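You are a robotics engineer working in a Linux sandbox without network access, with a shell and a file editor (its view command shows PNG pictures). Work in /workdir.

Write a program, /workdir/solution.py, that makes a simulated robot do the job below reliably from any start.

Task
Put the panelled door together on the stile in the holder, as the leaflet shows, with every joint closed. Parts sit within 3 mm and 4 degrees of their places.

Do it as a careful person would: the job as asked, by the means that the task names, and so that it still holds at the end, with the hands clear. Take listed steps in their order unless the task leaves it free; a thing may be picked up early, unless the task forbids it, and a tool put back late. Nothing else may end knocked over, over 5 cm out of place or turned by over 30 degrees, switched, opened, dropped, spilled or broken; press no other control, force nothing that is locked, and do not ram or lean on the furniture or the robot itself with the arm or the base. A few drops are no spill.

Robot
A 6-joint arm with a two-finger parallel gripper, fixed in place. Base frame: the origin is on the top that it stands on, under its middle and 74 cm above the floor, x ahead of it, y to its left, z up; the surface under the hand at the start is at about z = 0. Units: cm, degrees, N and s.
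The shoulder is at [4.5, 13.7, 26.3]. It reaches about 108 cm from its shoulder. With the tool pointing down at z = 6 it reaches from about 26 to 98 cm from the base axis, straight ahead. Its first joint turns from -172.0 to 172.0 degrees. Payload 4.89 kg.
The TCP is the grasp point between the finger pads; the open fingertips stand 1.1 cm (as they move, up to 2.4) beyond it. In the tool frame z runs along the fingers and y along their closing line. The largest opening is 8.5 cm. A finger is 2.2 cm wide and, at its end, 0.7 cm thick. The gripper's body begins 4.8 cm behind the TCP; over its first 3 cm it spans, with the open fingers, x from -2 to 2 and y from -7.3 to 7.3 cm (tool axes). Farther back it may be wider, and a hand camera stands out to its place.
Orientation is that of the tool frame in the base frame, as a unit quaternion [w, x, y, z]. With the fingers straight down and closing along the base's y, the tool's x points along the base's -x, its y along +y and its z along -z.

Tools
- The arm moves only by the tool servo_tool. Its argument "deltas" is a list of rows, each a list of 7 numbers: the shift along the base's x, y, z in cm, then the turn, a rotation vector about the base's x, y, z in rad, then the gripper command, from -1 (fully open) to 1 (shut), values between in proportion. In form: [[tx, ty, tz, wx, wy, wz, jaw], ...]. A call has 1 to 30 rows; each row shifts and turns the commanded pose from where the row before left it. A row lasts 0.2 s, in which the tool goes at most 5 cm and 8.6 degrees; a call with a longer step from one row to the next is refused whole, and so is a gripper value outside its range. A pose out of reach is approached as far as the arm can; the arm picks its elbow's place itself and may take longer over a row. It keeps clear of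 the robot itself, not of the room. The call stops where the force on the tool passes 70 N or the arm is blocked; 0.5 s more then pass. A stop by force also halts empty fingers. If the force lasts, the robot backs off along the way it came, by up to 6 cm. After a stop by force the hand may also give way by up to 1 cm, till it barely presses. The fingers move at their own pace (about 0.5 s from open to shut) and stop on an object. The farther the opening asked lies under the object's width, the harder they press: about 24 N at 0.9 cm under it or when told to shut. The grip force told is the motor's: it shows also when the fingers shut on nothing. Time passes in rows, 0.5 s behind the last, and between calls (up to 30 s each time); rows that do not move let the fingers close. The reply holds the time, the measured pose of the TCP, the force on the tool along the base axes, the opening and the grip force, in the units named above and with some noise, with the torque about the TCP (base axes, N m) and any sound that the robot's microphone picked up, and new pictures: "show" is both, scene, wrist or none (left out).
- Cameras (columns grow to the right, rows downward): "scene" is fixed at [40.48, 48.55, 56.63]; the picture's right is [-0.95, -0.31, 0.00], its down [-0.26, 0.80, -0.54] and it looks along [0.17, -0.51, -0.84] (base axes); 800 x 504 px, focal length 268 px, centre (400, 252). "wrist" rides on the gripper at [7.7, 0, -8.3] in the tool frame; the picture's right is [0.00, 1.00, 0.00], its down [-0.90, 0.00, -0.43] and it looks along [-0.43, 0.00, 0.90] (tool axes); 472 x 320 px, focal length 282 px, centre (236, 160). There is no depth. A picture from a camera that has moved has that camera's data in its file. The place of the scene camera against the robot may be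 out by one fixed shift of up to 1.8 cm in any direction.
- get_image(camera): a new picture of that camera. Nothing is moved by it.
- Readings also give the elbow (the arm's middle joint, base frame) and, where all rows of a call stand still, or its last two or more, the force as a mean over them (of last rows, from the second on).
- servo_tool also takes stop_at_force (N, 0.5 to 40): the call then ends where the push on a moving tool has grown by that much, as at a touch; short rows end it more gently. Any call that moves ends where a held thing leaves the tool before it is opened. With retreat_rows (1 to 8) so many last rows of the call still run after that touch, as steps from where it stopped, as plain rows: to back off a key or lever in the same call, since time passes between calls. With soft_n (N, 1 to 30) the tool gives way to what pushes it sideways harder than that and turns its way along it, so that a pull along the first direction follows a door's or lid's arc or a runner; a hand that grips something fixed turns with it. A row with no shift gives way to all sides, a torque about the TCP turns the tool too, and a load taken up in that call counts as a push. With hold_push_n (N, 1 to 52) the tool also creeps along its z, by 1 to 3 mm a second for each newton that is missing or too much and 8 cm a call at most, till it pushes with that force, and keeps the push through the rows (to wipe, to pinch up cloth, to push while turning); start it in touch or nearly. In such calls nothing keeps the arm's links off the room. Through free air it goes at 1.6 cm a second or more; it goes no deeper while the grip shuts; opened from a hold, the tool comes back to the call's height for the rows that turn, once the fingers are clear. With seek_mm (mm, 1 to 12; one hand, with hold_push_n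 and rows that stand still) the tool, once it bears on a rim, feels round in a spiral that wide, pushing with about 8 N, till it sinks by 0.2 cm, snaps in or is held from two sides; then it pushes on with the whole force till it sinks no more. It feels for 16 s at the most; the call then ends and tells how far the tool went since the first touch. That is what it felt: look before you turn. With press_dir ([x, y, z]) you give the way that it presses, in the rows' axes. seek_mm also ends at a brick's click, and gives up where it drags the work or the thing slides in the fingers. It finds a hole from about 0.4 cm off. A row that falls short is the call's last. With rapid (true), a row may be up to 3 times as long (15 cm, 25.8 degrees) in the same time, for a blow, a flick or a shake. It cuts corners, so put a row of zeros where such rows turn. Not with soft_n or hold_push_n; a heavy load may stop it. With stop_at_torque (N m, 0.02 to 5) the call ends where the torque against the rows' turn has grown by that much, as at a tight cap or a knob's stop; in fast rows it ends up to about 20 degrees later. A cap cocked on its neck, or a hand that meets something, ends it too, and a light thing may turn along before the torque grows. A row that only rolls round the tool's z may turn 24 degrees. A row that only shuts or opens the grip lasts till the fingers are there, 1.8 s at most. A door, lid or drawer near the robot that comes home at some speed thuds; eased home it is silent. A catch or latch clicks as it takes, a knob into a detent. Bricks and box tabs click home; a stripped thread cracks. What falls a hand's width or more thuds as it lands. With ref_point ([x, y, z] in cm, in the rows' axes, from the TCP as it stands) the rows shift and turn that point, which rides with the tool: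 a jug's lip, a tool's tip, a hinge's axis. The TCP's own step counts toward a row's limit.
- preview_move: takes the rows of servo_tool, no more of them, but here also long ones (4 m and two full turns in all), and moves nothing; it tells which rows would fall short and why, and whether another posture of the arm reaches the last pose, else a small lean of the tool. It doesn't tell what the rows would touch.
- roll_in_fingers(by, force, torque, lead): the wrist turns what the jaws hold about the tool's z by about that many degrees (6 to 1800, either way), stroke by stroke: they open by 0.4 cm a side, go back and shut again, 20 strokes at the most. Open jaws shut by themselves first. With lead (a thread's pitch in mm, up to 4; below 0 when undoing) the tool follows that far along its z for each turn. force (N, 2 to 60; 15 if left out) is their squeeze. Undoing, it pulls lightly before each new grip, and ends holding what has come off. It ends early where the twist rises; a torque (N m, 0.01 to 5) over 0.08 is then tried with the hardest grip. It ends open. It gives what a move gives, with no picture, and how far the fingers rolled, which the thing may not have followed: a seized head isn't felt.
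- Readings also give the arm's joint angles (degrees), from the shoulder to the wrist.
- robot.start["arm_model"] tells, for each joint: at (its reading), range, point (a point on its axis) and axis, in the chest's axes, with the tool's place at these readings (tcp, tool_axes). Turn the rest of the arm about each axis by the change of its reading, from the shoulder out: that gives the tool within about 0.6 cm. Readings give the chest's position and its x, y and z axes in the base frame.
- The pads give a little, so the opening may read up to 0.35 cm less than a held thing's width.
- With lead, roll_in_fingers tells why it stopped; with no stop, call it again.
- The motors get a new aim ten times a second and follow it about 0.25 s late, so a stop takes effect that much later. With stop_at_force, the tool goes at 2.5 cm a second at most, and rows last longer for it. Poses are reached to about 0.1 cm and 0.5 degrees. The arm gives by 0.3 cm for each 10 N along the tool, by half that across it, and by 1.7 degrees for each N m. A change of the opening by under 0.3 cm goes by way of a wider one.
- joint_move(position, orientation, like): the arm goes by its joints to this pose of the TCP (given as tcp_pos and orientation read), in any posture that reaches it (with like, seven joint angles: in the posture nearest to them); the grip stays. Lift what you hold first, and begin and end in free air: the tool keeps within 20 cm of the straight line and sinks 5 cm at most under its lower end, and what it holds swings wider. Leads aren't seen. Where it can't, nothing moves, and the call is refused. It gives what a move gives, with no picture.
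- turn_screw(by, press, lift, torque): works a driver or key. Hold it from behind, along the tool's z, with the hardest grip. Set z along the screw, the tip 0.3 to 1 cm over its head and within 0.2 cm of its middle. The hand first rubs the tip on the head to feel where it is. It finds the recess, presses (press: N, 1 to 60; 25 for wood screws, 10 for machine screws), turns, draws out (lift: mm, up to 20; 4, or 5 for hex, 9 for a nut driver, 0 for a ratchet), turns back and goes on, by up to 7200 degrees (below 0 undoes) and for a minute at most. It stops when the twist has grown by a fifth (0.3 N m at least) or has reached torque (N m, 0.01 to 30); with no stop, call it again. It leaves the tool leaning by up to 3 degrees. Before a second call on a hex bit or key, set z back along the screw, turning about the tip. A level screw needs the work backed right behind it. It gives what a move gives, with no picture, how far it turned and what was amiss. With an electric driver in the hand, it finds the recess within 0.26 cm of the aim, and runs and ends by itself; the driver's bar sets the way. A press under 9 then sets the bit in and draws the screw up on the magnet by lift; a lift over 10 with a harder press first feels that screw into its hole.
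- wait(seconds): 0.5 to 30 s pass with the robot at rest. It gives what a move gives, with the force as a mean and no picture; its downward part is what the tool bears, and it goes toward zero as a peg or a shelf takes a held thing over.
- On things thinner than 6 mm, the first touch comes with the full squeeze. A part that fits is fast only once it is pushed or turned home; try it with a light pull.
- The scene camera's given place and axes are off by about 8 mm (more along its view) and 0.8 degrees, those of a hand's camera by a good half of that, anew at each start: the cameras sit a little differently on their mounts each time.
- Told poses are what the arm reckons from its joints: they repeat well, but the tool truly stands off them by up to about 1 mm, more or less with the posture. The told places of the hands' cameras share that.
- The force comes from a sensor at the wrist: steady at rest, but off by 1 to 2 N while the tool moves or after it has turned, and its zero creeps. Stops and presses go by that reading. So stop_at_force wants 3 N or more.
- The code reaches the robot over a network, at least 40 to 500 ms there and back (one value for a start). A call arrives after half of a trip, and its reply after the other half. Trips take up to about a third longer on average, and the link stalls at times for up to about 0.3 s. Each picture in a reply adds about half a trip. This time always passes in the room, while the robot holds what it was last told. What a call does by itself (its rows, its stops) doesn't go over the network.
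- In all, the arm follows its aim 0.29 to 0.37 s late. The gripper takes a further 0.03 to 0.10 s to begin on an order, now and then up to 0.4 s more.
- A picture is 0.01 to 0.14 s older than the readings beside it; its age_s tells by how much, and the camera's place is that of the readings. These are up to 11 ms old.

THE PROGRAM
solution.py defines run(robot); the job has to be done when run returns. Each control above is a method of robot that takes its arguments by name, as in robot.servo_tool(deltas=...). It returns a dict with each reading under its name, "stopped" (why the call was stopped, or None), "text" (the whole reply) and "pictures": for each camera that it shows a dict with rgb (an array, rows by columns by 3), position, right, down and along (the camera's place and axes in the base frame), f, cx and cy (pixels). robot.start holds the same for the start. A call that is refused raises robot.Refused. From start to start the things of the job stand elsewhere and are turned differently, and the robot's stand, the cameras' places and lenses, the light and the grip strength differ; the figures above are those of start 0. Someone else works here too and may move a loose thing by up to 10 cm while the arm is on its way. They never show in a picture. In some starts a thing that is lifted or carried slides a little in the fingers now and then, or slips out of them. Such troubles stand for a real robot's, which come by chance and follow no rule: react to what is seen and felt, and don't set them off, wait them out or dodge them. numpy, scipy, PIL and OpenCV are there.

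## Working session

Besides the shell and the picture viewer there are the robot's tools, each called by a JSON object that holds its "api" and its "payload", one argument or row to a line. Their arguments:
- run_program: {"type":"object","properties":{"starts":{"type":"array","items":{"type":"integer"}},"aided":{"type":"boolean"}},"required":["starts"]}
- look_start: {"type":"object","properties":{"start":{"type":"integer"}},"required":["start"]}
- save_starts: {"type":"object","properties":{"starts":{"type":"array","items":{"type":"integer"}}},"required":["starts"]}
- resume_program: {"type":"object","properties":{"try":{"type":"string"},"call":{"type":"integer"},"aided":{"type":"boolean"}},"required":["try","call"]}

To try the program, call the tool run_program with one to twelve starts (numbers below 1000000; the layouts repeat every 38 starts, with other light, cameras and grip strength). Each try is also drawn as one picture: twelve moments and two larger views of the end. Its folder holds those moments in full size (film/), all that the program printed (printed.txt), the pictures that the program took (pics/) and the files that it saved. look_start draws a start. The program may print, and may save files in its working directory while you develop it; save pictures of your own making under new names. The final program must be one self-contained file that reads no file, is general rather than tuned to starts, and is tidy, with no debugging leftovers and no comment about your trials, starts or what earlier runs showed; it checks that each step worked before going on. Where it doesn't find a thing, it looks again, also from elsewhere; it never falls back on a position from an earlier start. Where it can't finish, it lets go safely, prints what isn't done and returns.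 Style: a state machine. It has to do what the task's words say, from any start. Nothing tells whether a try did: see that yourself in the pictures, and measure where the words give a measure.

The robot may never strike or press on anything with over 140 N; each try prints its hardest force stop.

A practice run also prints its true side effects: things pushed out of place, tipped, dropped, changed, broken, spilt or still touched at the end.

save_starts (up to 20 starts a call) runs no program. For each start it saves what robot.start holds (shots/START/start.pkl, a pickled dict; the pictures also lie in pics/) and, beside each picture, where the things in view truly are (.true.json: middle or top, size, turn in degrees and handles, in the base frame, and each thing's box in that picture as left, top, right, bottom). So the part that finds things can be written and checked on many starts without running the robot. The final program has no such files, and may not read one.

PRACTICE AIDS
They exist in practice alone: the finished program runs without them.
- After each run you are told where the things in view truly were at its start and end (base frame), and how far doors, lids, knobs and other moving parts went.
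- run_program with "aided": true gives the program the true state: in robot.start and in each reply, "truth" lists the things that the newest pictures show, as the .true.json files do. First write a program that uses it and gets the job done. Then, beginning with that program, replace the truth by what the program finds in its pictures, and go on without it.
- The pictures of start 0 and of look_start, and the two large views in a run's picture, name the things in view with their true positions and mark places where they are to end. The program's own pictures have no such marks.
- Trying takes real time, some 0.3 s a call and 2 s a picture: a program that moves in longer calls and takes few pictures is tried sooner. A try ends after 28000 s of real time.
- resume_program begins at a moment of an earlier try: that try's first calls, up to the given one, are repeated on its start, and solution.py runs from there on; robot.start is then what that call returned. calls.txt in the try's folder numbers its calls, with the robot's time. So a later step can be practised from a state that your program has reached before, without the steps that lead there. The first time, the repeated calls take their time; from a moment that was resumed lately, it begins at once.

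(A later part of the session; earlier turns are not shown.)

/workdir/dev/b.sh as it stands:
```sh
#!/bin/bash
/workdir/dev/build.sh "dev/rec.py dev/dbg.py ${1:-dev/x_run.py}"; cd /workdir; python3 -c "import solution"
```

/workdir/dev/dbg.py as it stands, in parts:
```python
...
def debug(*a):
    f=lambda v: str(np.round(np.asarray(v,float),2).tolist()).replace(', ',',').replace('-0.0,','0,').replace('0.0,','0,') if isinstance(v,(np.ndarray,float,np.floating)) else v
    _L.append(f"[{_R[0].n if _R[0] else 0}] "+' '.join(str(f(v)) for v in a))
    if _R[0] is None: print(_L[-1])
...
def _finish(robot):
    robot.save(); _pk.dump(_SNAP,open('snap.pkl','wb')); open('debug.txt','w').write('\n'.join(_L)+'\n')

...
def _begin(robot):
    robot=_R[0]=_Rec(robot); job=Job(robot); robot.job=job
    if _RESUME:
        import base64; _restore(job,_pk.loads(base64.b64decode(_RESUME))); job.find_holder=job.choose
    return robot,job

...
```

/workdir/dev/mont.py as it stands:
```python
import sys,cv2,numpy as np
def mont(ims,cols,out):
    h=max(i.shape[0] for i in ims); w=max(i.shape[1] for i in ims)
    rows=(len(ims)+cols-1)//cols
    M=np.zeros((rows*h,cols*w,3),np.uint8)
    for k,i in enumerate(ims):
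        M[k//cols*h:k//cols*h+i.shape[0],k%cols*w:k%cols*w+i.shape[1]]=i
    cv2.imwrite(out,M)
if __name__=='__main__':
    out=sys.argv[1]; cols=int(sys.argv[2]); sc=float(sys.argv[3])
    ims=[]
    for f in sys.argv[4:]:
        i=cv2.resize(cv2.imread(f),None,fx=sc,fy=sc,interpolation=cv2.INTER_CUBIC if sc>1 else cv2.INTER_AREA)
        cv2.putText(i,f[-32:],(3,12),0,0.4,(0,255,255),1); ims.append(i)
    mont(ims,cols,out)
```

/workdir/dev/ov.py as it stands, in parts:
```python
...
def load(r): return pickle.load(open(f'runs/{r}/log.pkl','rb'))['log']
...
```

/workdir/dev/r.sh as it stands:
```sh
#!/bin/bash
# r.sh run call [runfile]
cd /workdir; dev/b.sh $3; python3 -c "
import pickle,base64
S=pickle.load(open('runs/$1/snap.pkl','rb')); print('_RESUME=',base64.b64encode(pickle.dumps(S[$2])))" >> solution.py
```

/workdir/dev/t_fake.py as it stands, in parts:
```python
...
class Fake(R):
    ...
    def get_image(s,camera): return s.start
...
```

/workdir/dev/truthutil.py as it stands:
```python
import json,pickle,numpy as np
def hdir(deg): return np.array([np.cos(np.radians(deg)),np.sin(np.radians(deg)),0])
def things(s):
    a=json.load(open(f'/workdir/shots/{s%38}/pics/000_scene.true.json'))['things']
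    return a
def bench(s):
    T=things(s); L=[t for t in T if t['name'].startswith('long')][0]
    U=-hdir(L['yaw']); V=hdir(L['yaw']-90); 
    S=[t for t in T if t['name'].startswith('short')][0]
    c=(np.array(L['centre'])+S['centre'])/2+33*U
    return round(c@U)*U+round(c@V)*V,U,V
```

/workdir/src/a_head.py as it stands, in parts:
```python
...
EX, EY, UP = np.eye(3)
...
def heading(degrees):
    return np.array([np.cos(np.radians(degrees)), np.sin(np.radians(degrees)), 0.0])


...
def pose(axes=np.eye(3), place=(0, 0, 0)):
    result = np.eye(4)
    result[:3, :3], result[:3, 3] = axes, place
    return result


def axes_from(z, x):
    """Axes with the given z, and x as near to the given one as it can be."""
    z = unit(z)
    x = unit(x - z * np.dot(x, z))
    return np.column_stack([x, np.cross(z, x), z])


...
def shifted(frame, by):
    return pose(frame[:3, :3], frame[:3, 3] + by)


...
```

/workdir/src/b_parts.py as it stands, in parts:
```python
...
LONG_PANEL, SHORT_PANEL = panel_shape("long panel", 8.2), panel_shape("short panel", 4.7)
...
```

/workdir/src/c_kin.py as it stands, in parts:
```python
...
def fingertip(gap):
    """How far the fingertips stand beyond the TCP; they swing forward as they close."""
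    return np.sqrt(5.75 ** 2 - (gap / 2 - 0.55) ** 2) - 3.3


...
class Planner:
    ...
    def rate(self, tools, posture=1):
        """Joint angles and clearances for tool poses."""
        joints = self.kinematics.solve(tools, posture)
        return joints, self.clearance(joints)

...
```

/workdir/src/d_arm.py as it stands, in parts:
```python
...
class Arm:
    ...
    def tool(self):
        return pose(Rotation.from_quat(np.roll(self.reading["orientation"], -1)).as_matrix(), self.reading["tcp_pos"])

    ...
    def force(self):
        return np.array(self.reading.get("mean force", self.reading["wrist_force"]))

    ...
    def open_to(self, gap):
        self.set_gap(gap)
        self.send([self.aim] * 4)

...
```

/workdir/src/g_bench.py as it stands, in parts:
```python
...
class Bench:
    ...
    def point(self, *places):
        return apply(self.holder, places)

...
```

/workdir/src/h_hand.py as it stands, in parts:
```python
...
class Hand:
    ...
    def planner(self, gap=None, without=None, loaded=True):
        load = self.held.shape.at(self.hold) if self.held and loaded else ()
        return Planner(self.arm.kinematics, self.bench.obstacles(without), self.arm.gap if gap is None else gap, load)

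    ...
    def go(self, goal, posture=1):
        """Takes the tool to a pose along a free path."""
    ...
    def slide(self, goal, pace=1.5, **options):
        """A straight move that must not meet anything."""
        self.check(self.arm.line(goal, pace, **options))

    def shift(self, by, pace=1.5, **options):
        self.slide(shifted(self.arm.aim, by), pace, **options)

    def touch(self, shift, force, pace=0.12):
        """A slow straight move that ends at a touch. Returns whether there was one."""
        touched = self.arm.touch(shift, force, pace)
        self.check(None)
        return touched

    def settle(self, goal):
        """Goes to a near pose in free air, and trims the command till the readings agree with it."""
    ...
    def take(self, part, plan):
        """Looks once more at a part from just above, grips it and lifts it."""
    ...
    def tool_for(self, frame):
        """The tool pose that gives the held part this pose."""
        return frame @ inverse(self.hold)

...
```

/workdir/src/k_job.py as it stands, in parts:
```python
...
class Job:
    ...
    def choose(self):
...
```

View /workdir/view/a.png

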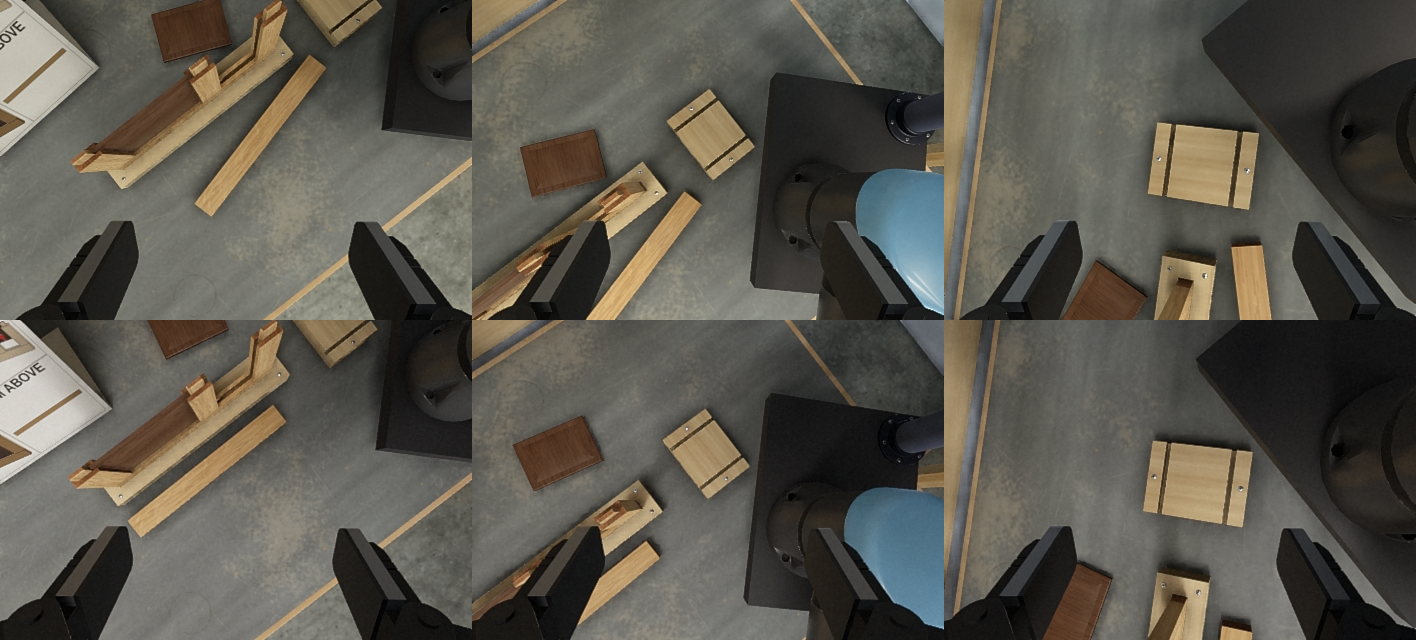

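```bash
cd /workdir && grep -E '== take (short|long)' runs/03[12]*/debug.txt | cut -c1-150; grep -B1 'left' runs/032_*/trace.txt runs/02*/trace.txt | cut -c1-250 | sed -E 's/F=.*g=/g=/' ; ls runs/032_start12 runs/032_start12/film; sed -n 352,356p runs/032_start12/calls.txt | cut -c1-300
```

```text
runs/031_start0/debug.txt:[183] == take long panel 2.28 1.0 1.0 [-0.26,0,-0.97]
runs/031_start0/debug.txt:[314] == take short panel 9.18 -1.0 1.0 [0.26,0,-0.97]
runs/031_start1/debug.txt:[256] == take long panel 1.23 1.0 1.0 [0,0,-1.0]
runs/031_start1/debug.txt:[404] == take short panel 8.32 -1.0 1.0 [0,0,-1.0]
runs/031_start9/debug.txt:[246] == take long panel 1.16 1.0 1.0 [0,0,-1.0]
runs/031_start9/debug.txt:[340] == take short panel 2.82 1.0 1.0 [-0.26,0,-0.97]
runs/032_start10/debug.txt:[208] == take long panel 1.07 1.0 1.0 [0,0,-1.0]
runs/032_start10/debug.txt:[296] == take short panel 1.8 1.0 1.0 [-0.26,0,-0.97]
runs/032_start11/debug.txt:[241] == take long panel 1.27 1.0 1.0 [0,0,-1.0]
runs/032_start11/debug.txt:[334] == take short panel 8.21 -1.0 1.0 [0,0,-1.0]
runs/032_start12/debug.txt:[254] == take long panel 2.28 1.0 1.0 [-0.26,0,-0.97]
runs/032_start12/debug.txt:[341] == take short panel 9.18 -1.0 1.0 [0.26,0,-0.97]
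runs/032_start13/debug.txt:[189] == take long panel 1.26 1.0 1.0 [0,0,-1.0]
runs/032_start13/debug.txt:[277] == take short panel 9.17 -1.0 1.0 [0.26,0,-0.97]
runs/032_start14/debug.txt:[246] == take long panel 1.07 1.0 1.0 [0,0,-1.0]
runs/032_start14/debug.txt:[352] == take short panel 1.8 1.0 1.0 [-0.26,0,-0.97]
runs/032_start2/debug.txt:[191] == take long panel 1.07 1.0 1.0 [0,0,-1.0]
runs/032_start2/debug.txt:[279] == take short panel 1.8 1.0 1.0 [-0.26,0,-0.97]
runs/032_start4/debug.txt:[206] == take long panel 2.28 1.0 1.0 [-0.26,0,-0.97]
runs/032_start4/debug.txt:[317] == take short panel 9.18 -1.0 1.0 [0.26,0,-0.97]
runs/032_start5/debug.txt:[181] == take long panel 2.28 1.0 1.0 [-0.26,0,-0.97]
runs/032_start5/debug.txt:[268] == take short panel 9.18 -1.0 1.0 [0.26,0,-0.97]
runs/032_start6/debug.txt:[203] == take long panel 1.27 1.0 1.0 [0,0,-1.0]
runs/032_start6/debug.txt:[291] == take short panel 9.17 -1.0 1.0 [0.26,0,-0.97]
runs/032_start6/debug.txt:[319] == take short panel 9.17 -1.0 1.0 [0.26,0,-0.97]
runs/032_start7/debug.txt:[240] == take long panel 1.21 1.0 1.0 [0,0,-1.0]
runs/032_start7/debug.txt:[433] == take long panel 1.21 1.0 1.0 [0,0,-1.0]
runs/032_start7/debug.txt:[623] == take long panel 1.21 1.0 1.0 [0,0,-1.0]
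runs/032_start7/debug.txt:[800] == take long panel 1.21 1.0 1.0 [0,0,-1.0]
runs/032_start8/debug.txt:[272] == take long panel 2.28 1.0 1.0 [-0.26,0,-0.97]
runs/032_start8/debug.txt:[365] == take short panel 9.18 -1.0 1.0 [0.26,0,-0.97]
runs/032_start10/trace.txt-93 t=223.5 servo 4 [] p=[72.28,-26.12,10.23] g=4.01/31.0  true-mine(tool)=[0.06,0.03,0.06] y-177.0 t90 z[7.5,9.5]
runs/032_start10/trace.txt:94 t=229.4 servo 30 [] p=[57.08,0.49,11.15] g=0.0/24.8 ['stopped in row 23: the held thing left the tool'] true-mine(tool)=[-2.47,0.64,15.44] y175.0 t90 z[0.0,2.0]
--
runs/032_start12/trace.txt-353 t=783.0 servo 4 [] p=[20.98,-7.66,20.4] g=1.39/27.8  true-mine(tool)=[0.02,0.01,-0.06] y-135.0 t0 z[9.3,22.8]
runs/032_start12/trace.txt:354 t=787.6 servo 30 [] p=[52.1,1.59,33.71] g=0.0/22.7 ['heard: thud,thud','stopped in row 20: the held thing left the tool'] true-mine(tool)=[0.02,24.94,-4.62] y45.0 t0 z[3.2,19.2]
--
runs/032_start6/trace.txt-49 t=95.7 servo 4 [] p=[29.66,71.23,10.03] g=3.59/3.2  true-mine(tool)=[-5.1,-0.04,5.38] y-87.0 t90 z[0.0,2.0]
runs/032_start6/trace.txt:50 t=96.8 servo 30 [] p=[29.69,70.99,10.13] g=0.0/24.7 ['stopped in row 3: the held thing left the tool'] true-mine(tool)=[-5.17,-0.12,5.46] y-86.0 t90 z[0.0,2.0]
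--
runs/032_start8/trace.txt-377 t=836.9 servo 4 [] p=[21.1,-7.91,20.25] g=1.4/36.1  true-mine(tool)=[-0.23,0.03,0.94] y-135.0 t0 z[8.2,21.7]
runs/032_start8/trace.txt:378 t=841.6 servo 30 [] p=[52.38,1.93,34.31] g=0.0/26.7 ['heard: thud','stopped in row 20: the held thing left the tool'] true-mine(tool)=[-0.27,25.4,-5.22] y44.0 t0 z[3.2,19.2]
runs/032_start12:
calls.txt
debug.txt
film
film.png
log.pkl
pics
printed.txt
snap.pkl
solution.py
trace.txt

runs/032_start12/film:
00_0s.png
01_38s.png
02_71s.png
03_107s.png
04_162s.png
05_209s.png
06_292s.png
07_364s.png
08_508s.png
09_698s.png
10_776s.png
11_903s.png
352 781.3 s servo_tool
353 783.0 s servo_tool
354 787.6 s servo_tool
355 789.5 s servo_tool
356 791.4 s servo_tool
```

```bash
cd /workdir && sed -n 355,358p runs/032_start12/trace.txt | cut -c1-250; for s in 4 5; do n=$(grep '== join short' runs/032_start$s/debug.txt | grep -o '[0-9]*' | head -1); sed -n "$((n)),$((n+2))p" runs/032_start$s/trace.txt | cut -c1-250; done; cat > dev/x_swing.py <<'E'
def run(robot):
    robot,job=_begin(robot)
    try:
        job.choose(); job.take(); hand,arm=job.hand,job.hand.arm
        old=arm.send
        def send(poses,**o):
            for i in range(0,len(poses),4):
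                r=old(poses[i:i+4],show='scene',**o); debug(i,arm.joints,arm.force,arm.gap,r)
                if r: return r
        arm.send=send
        hand.go(hand.tool_for(shifted(job.plan.goal,18*UP)),job.plan.setting)
    except Trouble as t: debug(t)
    finally: _finish(robot)
E
dev/r.sh 032_start12 337 dev/x_swing.py; grep == runs/032_start12/debug.txt | tail -18 | head -6
```

```text
355 t=789.5 servo 4 [] p=[52.1,1.46,33.59] F=[-2.0,5.7,-6.1] M=[-0.01,-0.94,-0.8] g=0.99/0.0  
356 t=791.4 servo 5 [] p=[52.01,1.47,39.58] F=[-2.1,5.5,-7.0] M=[0.02,-1.08,-0.77] g=0.99/0.1  
357 t=793.6 servo 4 [] p=[52.01,1.47,39.57] F=[-2.2,5.5,-6.8] M=[0.01,-1.04,-0.79] g=8.51/0.1  
358 t=800.8 servo 30 [] p=[33.83,26.89,39.87] F=[3.0,7.6,-3.3] M=[0.02,0.2,0.61] g=8.51/0.0  
329 t=668.8 servo 4 [] p=[21.01,-7.72,20.33] F=[0.2,-0.1,-1.6] M=[0.0,0.04,-0.03] g=1.4/25.0  true-mine(tool)=[0.08,0.03,-0.06] y-134.0 t1 z[9.3,22.8]
330 t=675.6 servo 30 [] p=[44.45,18.48,40.69] F=[-1.6,-0.2,0.8] M=[-0.27,0.15,-0.2] g=1.4/24.9  true-mine(tool)=[0.08,0.01,0.02] y-7.0 t80 z[36.8,43.3]
331 t=680.0 servo 18 [] p=[40.24,5.32,33.14] F=[-4.3,0.6,3.1] M=[-0.25,-0.48,-0.16] g=1.4/24.6  true-mine(tool)=[0.06,-0.02,-0.06] y45.0 t0 z[22.1,35.6]
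280 t=616.3 servo 4 [] p=[21.23,-7.7,20.45] F=[0.6,-0.7,-1.9] M=[0.08,0.1,-0.05] g=1.41/38.6  true-mine(tool)=[0.19,-0.0,-0.01] y-135.0 t0 z[9.4,22.9]
281 t=623.2 servo 30 [] p=[44.5,18.56,40.74] F=[1.1,0.6,-3.4] M=[0.36,-0.15,0.18] g=1.41/38.7  true-mine(tool)=[0.2,-0.01,0.08] y-7.0 t80 z[36.9,43.3]
282 t=627.6 servo 18 [] p=[40.56,5.18,33.3] F=[1.0,-0.6,-3.7] M=[0.22,0.04,0.14] g=1.41/38.7  true-mine(tool)=[0.2,-0.0,0.05] y45.0 t0 z[22.3,35.8]
[212] == join end rail by the long panel
[242] == press end rail by the long panel
[249] == choose end rail by the long panel
[254] == take long panel 2.28 1.0 1.0 [-0.26,0,-0.97]
[264] == join long panel
[329] == press long panelTraceback (most recent call last):
  File "<string>", line 3, in <module>
    S=pickle.load(open('runs/032_start12/snap.pkl','rb')); print('_RESUME=',base64.b64encode(pickle.dumps(S[337])))
                                                                                                          ~^^^^^
KeyError: 337
```

```bash
cd /workdir && grep '== choose long' runs/032_start12/debug.txt && dev/r.sh 032_start12 336 dev/x_swing.py
```

```text
[336] == choose long panel
```

{"api": "resume_program", "payload": {
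  "try": "032_start12",
  "call": 336,
  "aided": true
}}

```text
start 12: the program ran to its end; ended at 791 s after 21 calls; force stops 0; side effects: none; picture: runs/033_start12/film.png
truly, at the start (base frame, cm): door stile middle [43.7, 20.1, 1.0], turned -134.0 degrees; end rail middle [65.5, 29.8, 1.0], turned -129.0 degrees; end rail middle [71.5, 47.5, 1.0], turned -130.0 degrees; twin-grooved rail middle [70.5, 38.4, 1.0], turned -132.0 degrees; long walnut panel middle [27.2, -14.5, 8.6], turned -135.0 degrees; short walnut panel middle [20.9, -8.1, 8.6], turned -135.0 degrees; door stile middle [49.0, 4.7, 2.0], turned -132.0 degrees
truly, at the end (base frame, cm): door stile middle [43.7, 20.1, 1.0], turned -134.0 degrees; end rail middle [58.3, 23.0, 11.2], turned -136.0 degrees; end rail middle [36.4, 1.1, 11.2], turned 45.0 degrees; twin-grooved rail middle [44.8, 9.5, 11.2], turned 45.0 degrees; long walnut panel middle [51.5, 16.2, 11.2], turned -135.0 degrees; short walnut panel middle [48.1, -5.1, 0.7], turned -76.0 degrees; door stile middle [47.4, 12.0, 3.2], turned -135.0 degrees
```

```bash
cd /workdir && tail -9 runs/033_start12/debug.txt; tail -6 runs/033_start12/trace.txt | cut -c1-260;  cat > /tmp/t.py <<'E'
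exec(open('dev/ov.py').read())
L=load('033_start12')
mont([np.ascontiguousarray(e['pic']['rgb'][0:400,150:650,::-1]) for e in L[-3:]],3,'view/a.png')
E
python3 /tmp/t.py
```

```text
[5] panel short panel 0.82 0.93 6
[15] gripped 1.39 [-0.02,0.02,0,0.03,-0.04,0.24]
[18] 0 [-51.0,-9.7,136.3,-39.6,-92.7,83.9] [-0.6,2.2,-2.3] 1.39 None
[19] 4 [-48.6,-11.9,136.0,-25.7,-76.5,86.2] [-1.0,3.0,-4.7] 1.39 None
[20] 8 [-46.2,-13.8,135.3,-12.3,-60.3,88.6] [-1.7,4.5,-5.9] 1.39 None
[21] EVENT ['heard: thud', 'stopped in row 4: the held thing left the tool']
[21] 12 [-43.7,-15.9,134.8,1.5,-44.4,91.1] [-2.0,5.5,-6.5] 0.0 stopped in row 4: the held thing left the tool; the commanded pose is now the measured one
[21] the short panel slipped out of the fingers
16 t=781.4 servo 5 [] p=[20.96,-7.76,14.84] F=[0.6,1.2,-1.8] M=[-0.17,0.09,-0.01] g=1.39/27.7  true-mine(tool)=[0.05,0.01,-0.1] y-135.0 t0 z[3.8,17.3]
17 t=783.1 servo 4 [] p=[21.01,-7.76,20.34] F=[-0.3,-0.4,-1.5] M=[0.05,-0.03,-0.02] g=1.39/28.3  true-mine(tool)=[-0.01,-0.03,-0.01] y-135.0 t0 z[9.3,22.8]
18 t=784.8 servo 4 ['scene'] p=[28.29,-8.12,18.96] F=[-0.6,2.2,-2.3] M=[-0.34,-0.11,-0.02] g=1.39/27.9  true-mine(tool)=[-0.02,-0.06,-0.04] y-132.0 t17 z[7.3,22.3]
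19 t=786.6 servo 4 ['scene'] p=[38.08,-7.62,20.56] F=[-1.0,3.0,-4.7] M=[-0.46,-0.38,-0.17] g=1.39/27.5  true-mine(tool)=[-0.0,0.01,-0.01] y-120.0 t40 z[9.8,24.5]
20 t=788.6 servo 4 ['scene'] p=[46.15,-5.2,25.34] F=[-1.7,4.5,-5.9] M=[-0.44,-0.7,-0.47] g=1.39/27.5  true-mine(tool)=[0.01,-0.05,-0.07] y-100.0 t60 z[17.0,29.1]
21 t=790.8 servo 4 ['scene'] p=[51.12,-0.67,31.52] F=[-2.0,5.5,-6.5] M=[-0.14,-1.01,-0.76] g=0.0/22.5 ['heard: thud','stopped in row 4: the held thing left the tool'] true-mine(tool)=[-1.47,23.43,-2.81] y45.0 t0 z[3.2,19.2]
```

View /workdir/view/a.png

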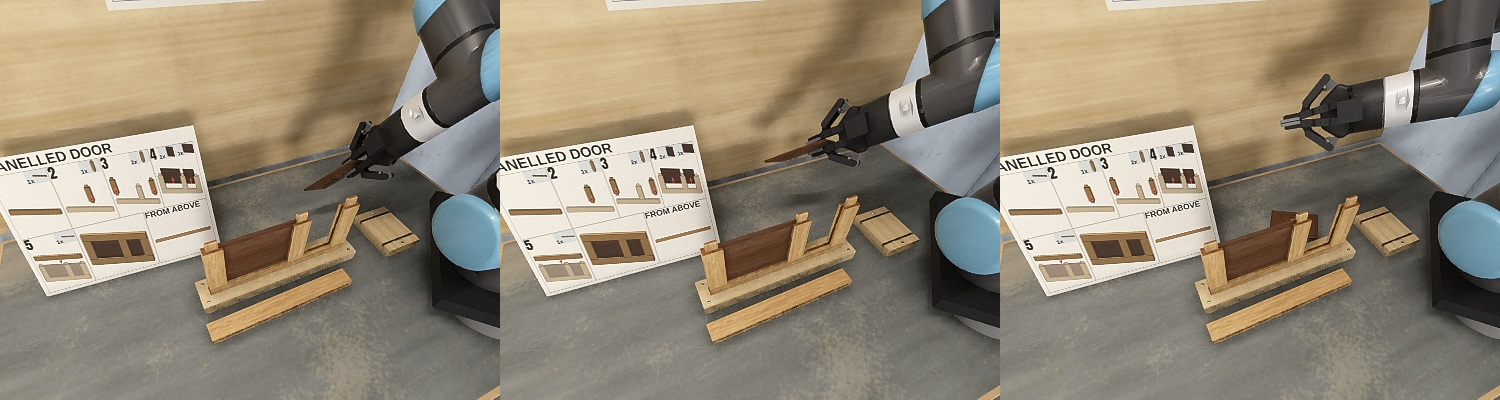

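```bash
cd /workdir && cat > dev/x_scoop.py <<'E'
ALPHA,GAP,PUSH,SPIRAL=25,5.0,0.6,2.5
def _panel(robot,name='short'):
    r=robot.get_image(camera='scene'); t=[t for t in r['truth'] if t['name'].startswith(name)]
    if not t: r=robot.get_image(camera='wrist'); t=[t for t in r['truth'] if t['name'].startswith(name)]
    debug('panel',t and (t[0]['centre'],t[0]['yaw'],t[0]['tilt'],t[0]['foot_top_z'])); return t and t[0]
def run(robot):
    robot,job=_begin(robot)
    try:
        hand,arm=job.hand,job.hand.arm; job.bench.loose=[p for p in job.bench.loose if p.shape is not SHORT_PANEL]
        t=_panel(robot); P=np.array(t['centre'])*[1,1,0]
        arm.open_to(GAP); pl=hand.planner(); opts=[]
        for d in (heading(t['yaw']+90),heading(t['yaw']-90)):
            for s in (1,-1):
                c,sn,_=heading(ALPHA)
                R=axes_from(-sn*d-c*UP,s*np.cross(UP,d)); side=np.sign(R[:,1]@d)
                corner=pose(place=(0,-side*GAP/2,-fingertip(GAP)))
                T=lambda p,R=R,corner=corner: pose(R,p)@corner
                way=[T(P+8*d+1*UP)]+[T(P-6.75*d+11*(np.cos(a)*d+np.sin(a)*UP)+UP) for a in np.radians([0,20,40,65])]
                j,room=pl.rate(np.array(way)); debug(d,s,room,j[0]); opts.append((room.min()+room.mean()/10,d,T))
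        _,d,T=max(opts,key=lambda o:o[0])
        hand.go(T(P+8*d+5*UP)); hand.settle(T(P+8*d+1.2*UP)); hand.touch(-2*UP,3,0.06)
        h=(arm.tool[:3,3]-T(P+8*d)[:3,3])[2]; debug('corner height',h)
        arm.aim=shifted(arm.aim,0.02*UP)
        hand.shift(-(1.25+PUSH)*d,pace=0.1); _panel(robot)
        base=arm.aim
        for a0 in (0,5,15,30,45):
            a1={0:5,5:15,15:30,30:45,45:90-ALPHA}[a0]
            rows=[shifted(base,13.5*((np.cos(a)-1)*d+np.sin(a)*UP)-SPIRAL*a*d) for a in np.radians(np.linspace(a0,a1,16)[1:])]
            arm.send(rows); debug(a1,arm.force); _panel(robot)
        hand.slide(arm.aim@pose(place=4.5*UP),pace=0.3); _panel(robot)
    except Trouble as t: debug(t)
    finally: _finish(robot)
E
dev/r.sh 032_start12 356 dev/x_scoop.py
```

```text
(no output)
```

{"api": "resume_program", "payload": {
  "try": "032_start12",
  "call": 356,
  "aided": true
}}

```text
start 12: the program ran to its end; ended at 840 s after 22 calls; force stops 0; side effects: door rail mid is still touched; picture: runs/034_start12/film.png
truly, at the start (base frame, cm): door stile middle [43.7, 20.1, 1.0], turned -134.0 degrees; end rail middle [65.5, 29.8, 1.0], turned -129.0 degrees; end rail middle [71.5, 47.5, 1.0], turned -130.0 degrees; twin-grooved rail middle [70.5, 38.4, 1.0], turned -132.0 degrees; long walnut panel middle [27.2, -14.5, 8.6], turned -135.0 degrees; short walnut panel middle [20.9, -8.1, 8.6], turned -135.0 degrees; door stile middle [49.0, 4.7, 2.0], turned -132.0 degrees
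truly, at the end (base frame, cm): door stile middle [43.7, 20.1, 1.0], turned -134.0 degrees; end rail middle [58.6, 22.7, 11.2], turned -135.0 degrees; end rail middle [36.5, 0.9, 11.2], turned 45.0 degrees; twin-grooved rail middle [45.2, 9.2, 11.2], turned 45.0 degrees; long walnut panel middle [51.8, 15.9, 11.2], turned -135.0 degrees; short walnut panel middle [40.7, 24.4, 2.0], turned 17.0 degrees; door stile middle [47.4, 12.0, 3.2], turned -135.0 degrees; leaflet middle [85.7, 17.2, 13.3], turned -139.0 degrees
```

```bash
cd /workdir && cat runs/034_start12/debug.txt runs/034_start12/printed.txt
```

```text
[1] panel ([45.1, 22.5, 45.9], -4.0, 78, [42.6, 49.2])
[2] EVENT ['heard: thud']
[2] [0.07,1.0,0.0] 1 [0.8,0.76,2.71,5.05,2.88] [30.54,34.17,113.2,132.56,110.37,37.22]
[2] [0.07,1.0,0.0] -1 [0.8,0.76,2.4,1.79,1.69] [30.54,34.17,113.2,132.56,110.37,-142.78]
[2] [-0.07,-1.0,0.0] 1 [-4.66,-99.0,-99.0,-99.0,1.82] [-11.9,24.8,143.22,164.36,65.25,171.29]
[2] [-0.07,-1.0,0.0] -1 [-4.66,-2.79,-1.29,1.5,4.2] [-11.9,24.8,143.22,164.36,65.25,-8.71]
[8] corner height 1.18
[10] panel ([40.8, 24.4, 2.0], 17.0, 101, [-0.4, 4.5])
[11] 5 [-0.3,-0.1,-0.2]
[12] panel ([40.7, 24.4, 2.0], 17.0, 101, [-0.4, 4.5])
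[13] 15 [-0.1,-0.7,-0.3]
[14] panel ([40.7, 24.4, 2.0], 17.0, 101, [-0.4, 4.5])
[15] 30 [-0.9,-0.1,0.2]
[16] panel ([40.7, 24.4, 2.0], 17.0, 101, [-0.4, 4.5])
[17] 45 [0,-0.3,-0.5]
[18] panel ([40.7, 24.4, 2.0], 17.0, 101, [-0.4, 4.5])
[19] 65 [-0.4,-0.2,0.3]
[20] panel ([40.7, 24.4, 2.0], 17.0, 101, [-0.4, 4.5])
[22] panel ([40.7, 24.4, 2.0], 17.0, 101, [-0.4, 4.5])
```

```bash
cd /workdir && tail -2 runs/033_start12/calls.txt; sed -i "s/        arm.open_to(GAP); pl=/        assert t['centre'][2]<1\n        arm.open_to(GAP); pl=/" dev/x_scoop.py; dev/r.sh 032_start12 356 dev/x_scoop.py
```

```text
356 788.6 s servo_tool
357 790.8 s servo_tool
```

{"api": "resume_program", "payload": {
  "try": "033_start12",
  "call": 357,
  "aided": true
}}

```text
start 12: the program crashed; ended at 791 s after 1 calls; force stops 0; side effects: door panel short is still touched; picture: runs/035_start12/film.png
truly, at the start (base frame, cm): door stile middle [43.7, 20.1, 1.0], turned -134.0 degrees; end rail middle [65.5, 29.8, 1.0], turned -129.0 degrees; end rail middle [71.5, 47.5, 1.0], turned -130.0 degrees; twin-grooved rail middle [70.5, 38.4, 1.0], turned -132.0 degrees; long walnut panel middle [27.2, -14.5, 8.6], turned -135.0 degrees; short walnut panel middle [20.9, -8.1, 8.6], turned -135.0 degrees; door stile middle [49.0, 4.7, 2.0], turned -132.0 degrees
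truly, at the end (base frame, cm): door stile middle [43.7, 20.1, 1.0], turned -134.0 degrees; end rail middle [58.3, 23.0, 11.2], turned -136.0 degrees; end rail middle [36.4, 1.1, 11.2], turned 45.0 degrees; twin-grooved rail middle [44.8, 9.5, 11.2], turned 45.0 degrees; long walnut panel middle [51.5, 16.2, 11.2], turned -135.0 degrees; short walnut panel middle [56.5, 1.0, 30.2], turned -76.0 degrees; door stile middle [47.4, 12.0, 3.2], turned -135.0 degrees
Traceback (most recent call last):
  File "solution.py", line 1819, in run
    assert t['centre'][2]<1
           ^^^^^^^^^^^^^^^^
AssertionError
```

```bash
cd /workdir && cat runs/035_start12/debug.txt runs/035_start12/printed.txt
```

```text
[1] panel ([56.5, 1.0, 30.2], -76.0, 78, [26.2, 34.2])
Traceback (most recent call last):
  File "solution.py", line 1819, in run
    assert t['centre'][2]<1
           ^^^^^^^^^^^^^^^^
AssertionError
```

```bash
cd /workdir && sed -i "s/^        t=_panel(robot); P=/        hand.shift(np.array([-2,-12,0])); hand.shift(-12*UP); arm.open_to(8); hand.shift(15*UP); robot.wait(seconds=1)\n        t=_panel(robot); P=/" dev/x_scoop.py; dev/r.sh 032_start12 356 dev/x_scoop.py; sed -i "s/^        hand,arm=job.hand,job.hand.arm; job.bench.loose/        job.hand.arm.jaw=1; hand,arm=job.hand,job.hand.arm; job.bench.loose/" dev/x_scoop.py; dev/r.sh 032_start12 356 dev/x_scoop.py
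```

```text
(no output)
```

{"api": "resume_program", "payload": {
  "try": "033_start12",
  "call": 357,
  "aided": true
}}

```text
start 12: the program ran to its end; ended at 851 s after 26 calls; force stops 0; side effects: none; picture: runs/036_start12/film.png
truly, at the start (base frame, cm): door stile middle [43.7, 20.1, 1.0], turned -134.0 degrees; end rail middle [65.5, 29.8, 1.0], turned -129.0 degrees; end rail middle [71.5, 47.5, 1.0], turned -130.0 degrees; twin-grooved rail middle [70.5, 38.4, 1.0], turned -132.0 degrees; long walnut panel middle [27.2, -14.5, 8.6], turned -135.0 degrees; short walnut panel middle [20.9, -8.1, 8.6], turned -135.0 degrees; door stile middle [49.0, 4.7, 2.0], turned -132.0 degrees
truly, at the end (base frame, cm): door stile middle [43.7, 20.1, 1.0], turned -134.0 degrees; end rail middle [58.3, 23.0, 11.2], turned -136.0 degrees; end rail middle [36.4, 1.1, 11.2], turned 45.0 degrees; twin-grooved rail middle [44.8, 9.5, 11.2], turned 45.0 degrees; long walnut panel middle [51.5, 16.2, 11.2], turned -135.0 degrees; short walnut panel middle [47.7, -6.0, 0.7], turned -112.0 degrees; door stile middle [47.4, 12.0, 3.2], turned -135.0 degrees
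```

```bash
cd /workdir && cat runs/036_start12/debug.txt runs/036_start12/printed.txt
```

```text
[3] EVENT ['heard: thud']
[6] panel ([48.3, -6.3, 0.7], -112.0, 90, [0.0, 1.4])
[7] [0.93,-0.37,0.0] 1 [0.81,0.81,4.57,7.88,5.53] [-25.33,35.28,106.7,117.02,91.41,86.98]
[7] [0.93,-0.37,0.0] -1 [0.81,0.81,4.57,7.88,5.53] [-25.33,35.28,106.7,117.02,91.41,-93.02]
[7] [-0.93,0.37,0.0] 1 [-3.97,-0.84,1.07,3.84,5.37] [-30.09,41.07,159.75,225.6,86.59,-97.34]
[7] [-0.93,0.37,0.0] -1 [-3.97,-0.84,0.59,2.64,5.37] [-30.09,41.07,159.75,225.6,86.59,82.66]
[12] corner height 0.22
[14] panel ([47.9, -6.1, 0.7], -112.0, 90, [0.0, 1.4])
[15] 5 [-0.7,0.5,-0.2]
[16] panel ([47.7, -6.0, 0.7], -112.0, 90, [0.0, 1.4])
[17] 15 [-0.4,-0.2,-0.5]
[18] panel ([47.7, -6.0, 0.7], -112.0, 90, [0.0, 1.4])
[19] 30 [-0.5,0.1,-0.2]
[20] panel ([47.7, -6.0, 0.7], -112.0, 90, [0.0, 1.4])
[21] 45 [-0.3,0.3,-0.2]
[22] panel ([47.7, -6.0, 0.7], -112.0, 90, [0.0, 1.4])
[23] 65 [-1.0,0,0.0]
[24] panel ([47.7, -6.0, 0.7], -112.0, 90, [0.0, 1.4])
[26] panel ([47.7, -6.0, 0.7], -112.0, 90, [0.0, 1.4])
```

```bash
cd /workdir && cat > dev/x_scoop.py <<'E'
GAP=5.0
def _panel(robot,tag='',name='short'):
    r=robot.get_image(camera='scene'); t=[t for t in r['truth'] if t['name'].startswith(name)]
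    if not t: r=robot.get_image(camera='wrist'); t=[t for t in r['truth'] if t['name'].startswith(name)]
    debug(tag,'panel',t and (t[0]['centre'],t[0]['yaw'],t[0]['tilt'],t[0]['foot_top_z'])); return t and t[0]
def _T(d,s,alpha):
    c,sn,_=heading(alpha); R=axes_from(-sn*d-c*UP,s*np.cross(UP,d)); side=np.sign(R[:,1]@d)
    return lambda p: pose(R,p)@pose(place=(0,-side*GAP/2,-fingertip(GAP)))
def run(robot):
    robot,job=_begin(robot)
    try:
        job.hand.arm.jaw=1; hand,arm,bench=job.hand,job.hand.arm,job.bench; job.bench.loose=[p for p in job.bench.loose if p.shape is not SHORT_PANEL]
        hand.shift(np.array([-2,-12,0])); hand.shift(-12*UP); arm.open_to(8); hand.shift(15*UP); robot.wait(seconds=1)
        arm.open_to(GAP)
        for alpha in (33,39,45):
            t=_panel(robot); P=np.array(t['centre'])*[1,1,0]
            d=heading(t['yaw']+90); d*=np.sign(d[0]); T=_T(d,1,alpha)
            hand.go(T(P+8*d+5*UP)); hand.settle(T(P+8*d+1.2*UP)); hand.touch(-2*UP,3,0.06)
            h=(arm.tool[:3,3]-T(P+8*d)[:3,3])[2]; debug(alpha,'corner height',h,arm.force)
            hand.shift(-(1.25+.5)*d,pace=0.1); _panel(robot,'pushed')
            hand.shift(1.5*UP-.3*d,pace=0.08); _panel(robot,'lifted'); hand.shift(2*d); hand.shift(4*UP)
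        # drag
        t=_panel(robot); P=np.array(t['centre'])*[1,1,0]; d=heading(t['yaw']+90); d*=np.sign(d[0])
        V=bench.holder[:3,1]; goal=bench.point([-8,-3.6-6.75-.7,0])[0]; debug('goal',goal,np.degrees(np.arctan2(-V[1],-V[0]))-90)
        D=lambda p,d: pose(axes_from(-UP,np.cross(UP,d)),p+(1.4+fingertip(GAP))*UP)
        hand.go(shifted(D(P,d),4*UP)); hand.settle(shifted(D(P,d),UP)); hand.touch(-2*UP,3,0.1); debug('touch',arm.tool[2,3]-D(P,d)[2,3],arm.force)
        dz=arm.tool[2,3]-D(P,d)[2,3]-.15
        hand.slide(shifted(D(P,d),dz*UP),rest=3); debug(arm.force)
        hand.slide(shifted(D(P-4*V,-V),dz*UP),pace=.5); debug(arm.force); _panel(robot,'dragged')
        hand.slide(shifted(D(goal*[1,1,0],-V),dz*UP),pace=.5); debug(arm.force); hand.shift(4*UP); t=_panel(robot,'dragged')
        d=-V; P=np.array(t['centre'])*[1,1,0]; T=_T(d,1,30)
        hand.go(T(P+8*d+5*UP)); hand.settle(T(P+8*d+1.2*UP)); hand.touch(-2*UP,3,0.06); hand.shift(.03*UP,rest=3); debug(arm.force)
        hand.touch(-4*d,5,.1); base=arm.aim; wall=bench.point([-8,-3.6,0])[0]
        pos=lambda: (arm.tool[:3,3]-T(wall)[:3,3])@np.c_[d,UP]
        debug('wall',pos(),arm.force); _panel(robot)
        for a0,a1 in ((0,5),(5,10),(10,15),(15,20),(20,30),(30,45),(45,60)):
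            rows=[shifted(base,13.5*((np.cos(a)-1)*d+np.sin(a)*UP)-(.12+max(a-.25,0)*2)*d) for a in np.radians(np.linspace(a0,a1,12))]
            arm.send(rows+rows[-1:]*3); debug(a1,pos(),arm.force@np.c_[d,UP]); _panel(robot)
        hand.slide(arm.aim@pose(place=3.5*UP),pace=0.3); _panel(robot)
    except Trouble as t: debug(t)
    finally: _finish(robot)
E
dev/r.sh 032_start12 356 dev/x_scoop.py
```

```text
(no output)
```

{"api": "resume_program", "payload": {
  "try": "033_start12",
  "call": 357,
  "aided": true
}}

```text
start 12: the program ran to its end; ended at 791 s after 1 calls; force stops 0; side effects: none; picture: runs/037_start12/film.png
truly, at the start (base frame, cm): door stile middle [43.7, 20.1, 1.0], turned -134.0 degrees; end rail middle [65.5, 29.8, 1.0], turned -129.0 degrees; end rail middle [71.5, 47.5, 1.0], turned -130.0 degrees; twin-grooved rail middle [70.5, 38.4, 1.0], turned -132.0 degrees; long walnut panel middle [27.2, -14.5, 8.6], turned -135.0 degrees; short walnut panel middle [20.9, -8.1, 8.6], turned -135.0 degrees; door stile middle [49.0, 4.7, 2.0], turned -132.0 degrees
truly, at the end (base frame, cm): door stile middle [43.7, 20.1, 1.0], turned -134.0 degrees; end rail middle [58.3, 23.0, 11.2], turned -136.0 degrees; end rail middle [36.4, 1.1, 11.2], turned 45.0 degrees; twin-grooved rail middle [44.8, 9.5, 11.2], turned 45.0 degrees; long walnut panel middle [51.5, 16.2, 11.2], turned -135.0 degrees; short walnut panel middle [71.0, -2.3, 0.8], turned -129.0 degrees; door stile middle [47.4, 12.0, 3.2], turned -135.0 degrees
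```

```bash
cd /workdir; cat runs/037_start12/debug.txt runs/037_start12/printed.txt
```

```text
[1] EVENT ['heard: thud', 'stopped in row 2: the held thing left the tool']
[1] stopped in row 2: the held thing left the tool; the commanded pose is now the measured one
```

```bash
cd /workdir && sed -i "s/^        hand.shift(np.array(\[-2,-12,0\])).*$//; s/job.hand.arm.jaw=1; //" dev/x_scoop.py; dev/r.sh 032_start12 356 dev/x_scoop.py; sed -n 361,364p runs/036_start12/calls.txt
```

```text
361 800.6 s servo_tool
362 802.4 s wait
363 802.6 s get_image
364 804.6 s servo_tool
```

{"api": "resume_program", "payload": {
  "try": "036_start12",
  "call": 363,
  "aided": true
}}

```text
start 12: the program ran to its end; ended at 955 s after 74 calls; force stops 0; side effects: door panel short is still touched; door rail is still touched; picture: runs/038_start12/film.png
truly, at the start (base frame, cm): door stile middle [43.7, 20.1, 1.0], turned -134.0 degrees; end rail middle [65.5, 29.8, 1.0], turned -129.0 degrees; end rail middle [71.5, 47.5, 1.0], turned -130.0 degrees; twin-grooved rail middle [70.5, 38.4, 1.0], turned -132.0 degrees; long walnut panel middle [27.2, -14.5, 8.6], turned -135.0 degrees; short walnut panel middle [20.9, -8.1, 8.6], turned -135.0 degrees; door stile middle [49.0, 4.7, 2.0], turned -132.0 degrees
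truly, at the end (base frame, cm): door stile middle [43.7, 20.1, 1.0], turned -134.0 degrees; end rail middle [58.3, 23.0, 11.2], turned -136.0 degrees; end rail middle [36.3, 1.1, 11.2], turned 45.0 degrees; twin-grooved rail middle [44.8, 9.5, 11.2], turned 45.0 degrees; long walnut panel middle [51.5, 16.2, 11.2], turned -135.0 degrees; short walnut panel middle [39.7, -2.5, 6.7], turned -135.0 degrees; door stile middle [47.4, 12.0, 3.2], turned -135.0 degrees
```

```bash
cd /workdir; cat runs/038_start12/debug.txt runs/038_start12/printed.txt
```

```text
[2]  panel ([45.8, -4.6, 1.9], -105.0, 80, [-0.4, 4.2])
[7] 33 corner height 0.25 [-1.7,0,1.4]
[9] pushed panel ([45.6, -4.6, 1.9], -105.0, 80, [-0.4, 4.2])
[11] lifted panel ([45.4, -4.6, 1.9], -106.0, 80, [-0.4, 4.3])
[14]  panel ([45.4, -4.6, 1.9], -106.0, 80, [-0.4, 4.3])
[19] 39 corner height 0.3 [-0.8,0.5,1.9]
[21] pushed panel ([45.3, -4.5, 1.9], -106.0, 80, [-0.4, 4.3])
[23] lifted panel ([45.0, -4.5, 2.0], -106.0, 79, [-0.4, 4.4])
[26]  panel ([45.0, -4.5, 2.0], -106.0, 79, [-0.4, 4.4])
[31] 45 corner height 0.38 [-1.0,0,1.2]
[33] pushed panel ([44.8, -4.5, 2.0], -106.0, 78, [-0.4, 4.4])
[35] lifted panel ([44.7, -4.4, 2.0], -106.0, 77, [-0.4, 4.5])
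[38]  panel ([44.7, -4.4, 2.0], -106.0, 77, [-0.4, 4.5])
[38] goal [49.4,-1.44,-0.06] -135.07
[43] touch 0.97 [1.0,-1.4,3.3]
[44] [-2.17,0.94,6.69]
[45] [-1.4,0,-1.0]
[46] dragged panel ([46.7, -5.5, 0.7], -108.0, 90, [0.0, 1.4])
[47] [-0.7,-0.1,-0.3]
[49] dragged panel ([46.7, -5.5, 0.7], -108.0, 90, [0.0, 1.4])
[55] [-0.13,0.64,0.76]
[57] wall [12.49,0.34] [0,-0.8,-0.7]
[58]  panel ([43.7, -6.3, 1.3], -134.0, 98, [-0.4, 3.0])
[59] 5 [12.33,1.55] [0.04,-0.84]
[60]  panel ([43.5, -6.3, 1.8], -135.0, 103, [-0.4, 4.1])
[61] 10 [12.14,2.77] [0.42,-0.9]
[62]  panel ([43.4, -6.2, 2.3], -135.0, 108, [-0.4, 5.1])
[63] 15 [11.89,3.85] [1.07,0.09]
[64]  panel ([43.3, -6.1, 2.8], -135.0, 113, [-0.4, 6.0])
[65] 20 [11.39,4.98] [0.17,-0.91]
[66]  panel ([43.1, -5.9, 3.3], -135.0, 118, [-0.4, 7.1])
[67] 30 [10.05,7.12] [-0.2,-0.36]
[68]  panel ([42.7, -5.4, 4.4], -135.0, 129, [-0.4, 9.2])
[69] 45 [7.3,9.95] [-0.38,-0.14]
[70]  panel ([41.6, -4.4, 5.7], -135.0, 146, [-0.3, 11.7])
[71] 60 [4.01,12.08] [-0.25,-0.17]
[72]  panel ([40.3, -3.1, 6.6], -135.0, 164, [-0.1, 13.2])
[74]  panel ([39.7, -2.5, 6.7], -135.0, 172, [-0.1, 13.5])
```

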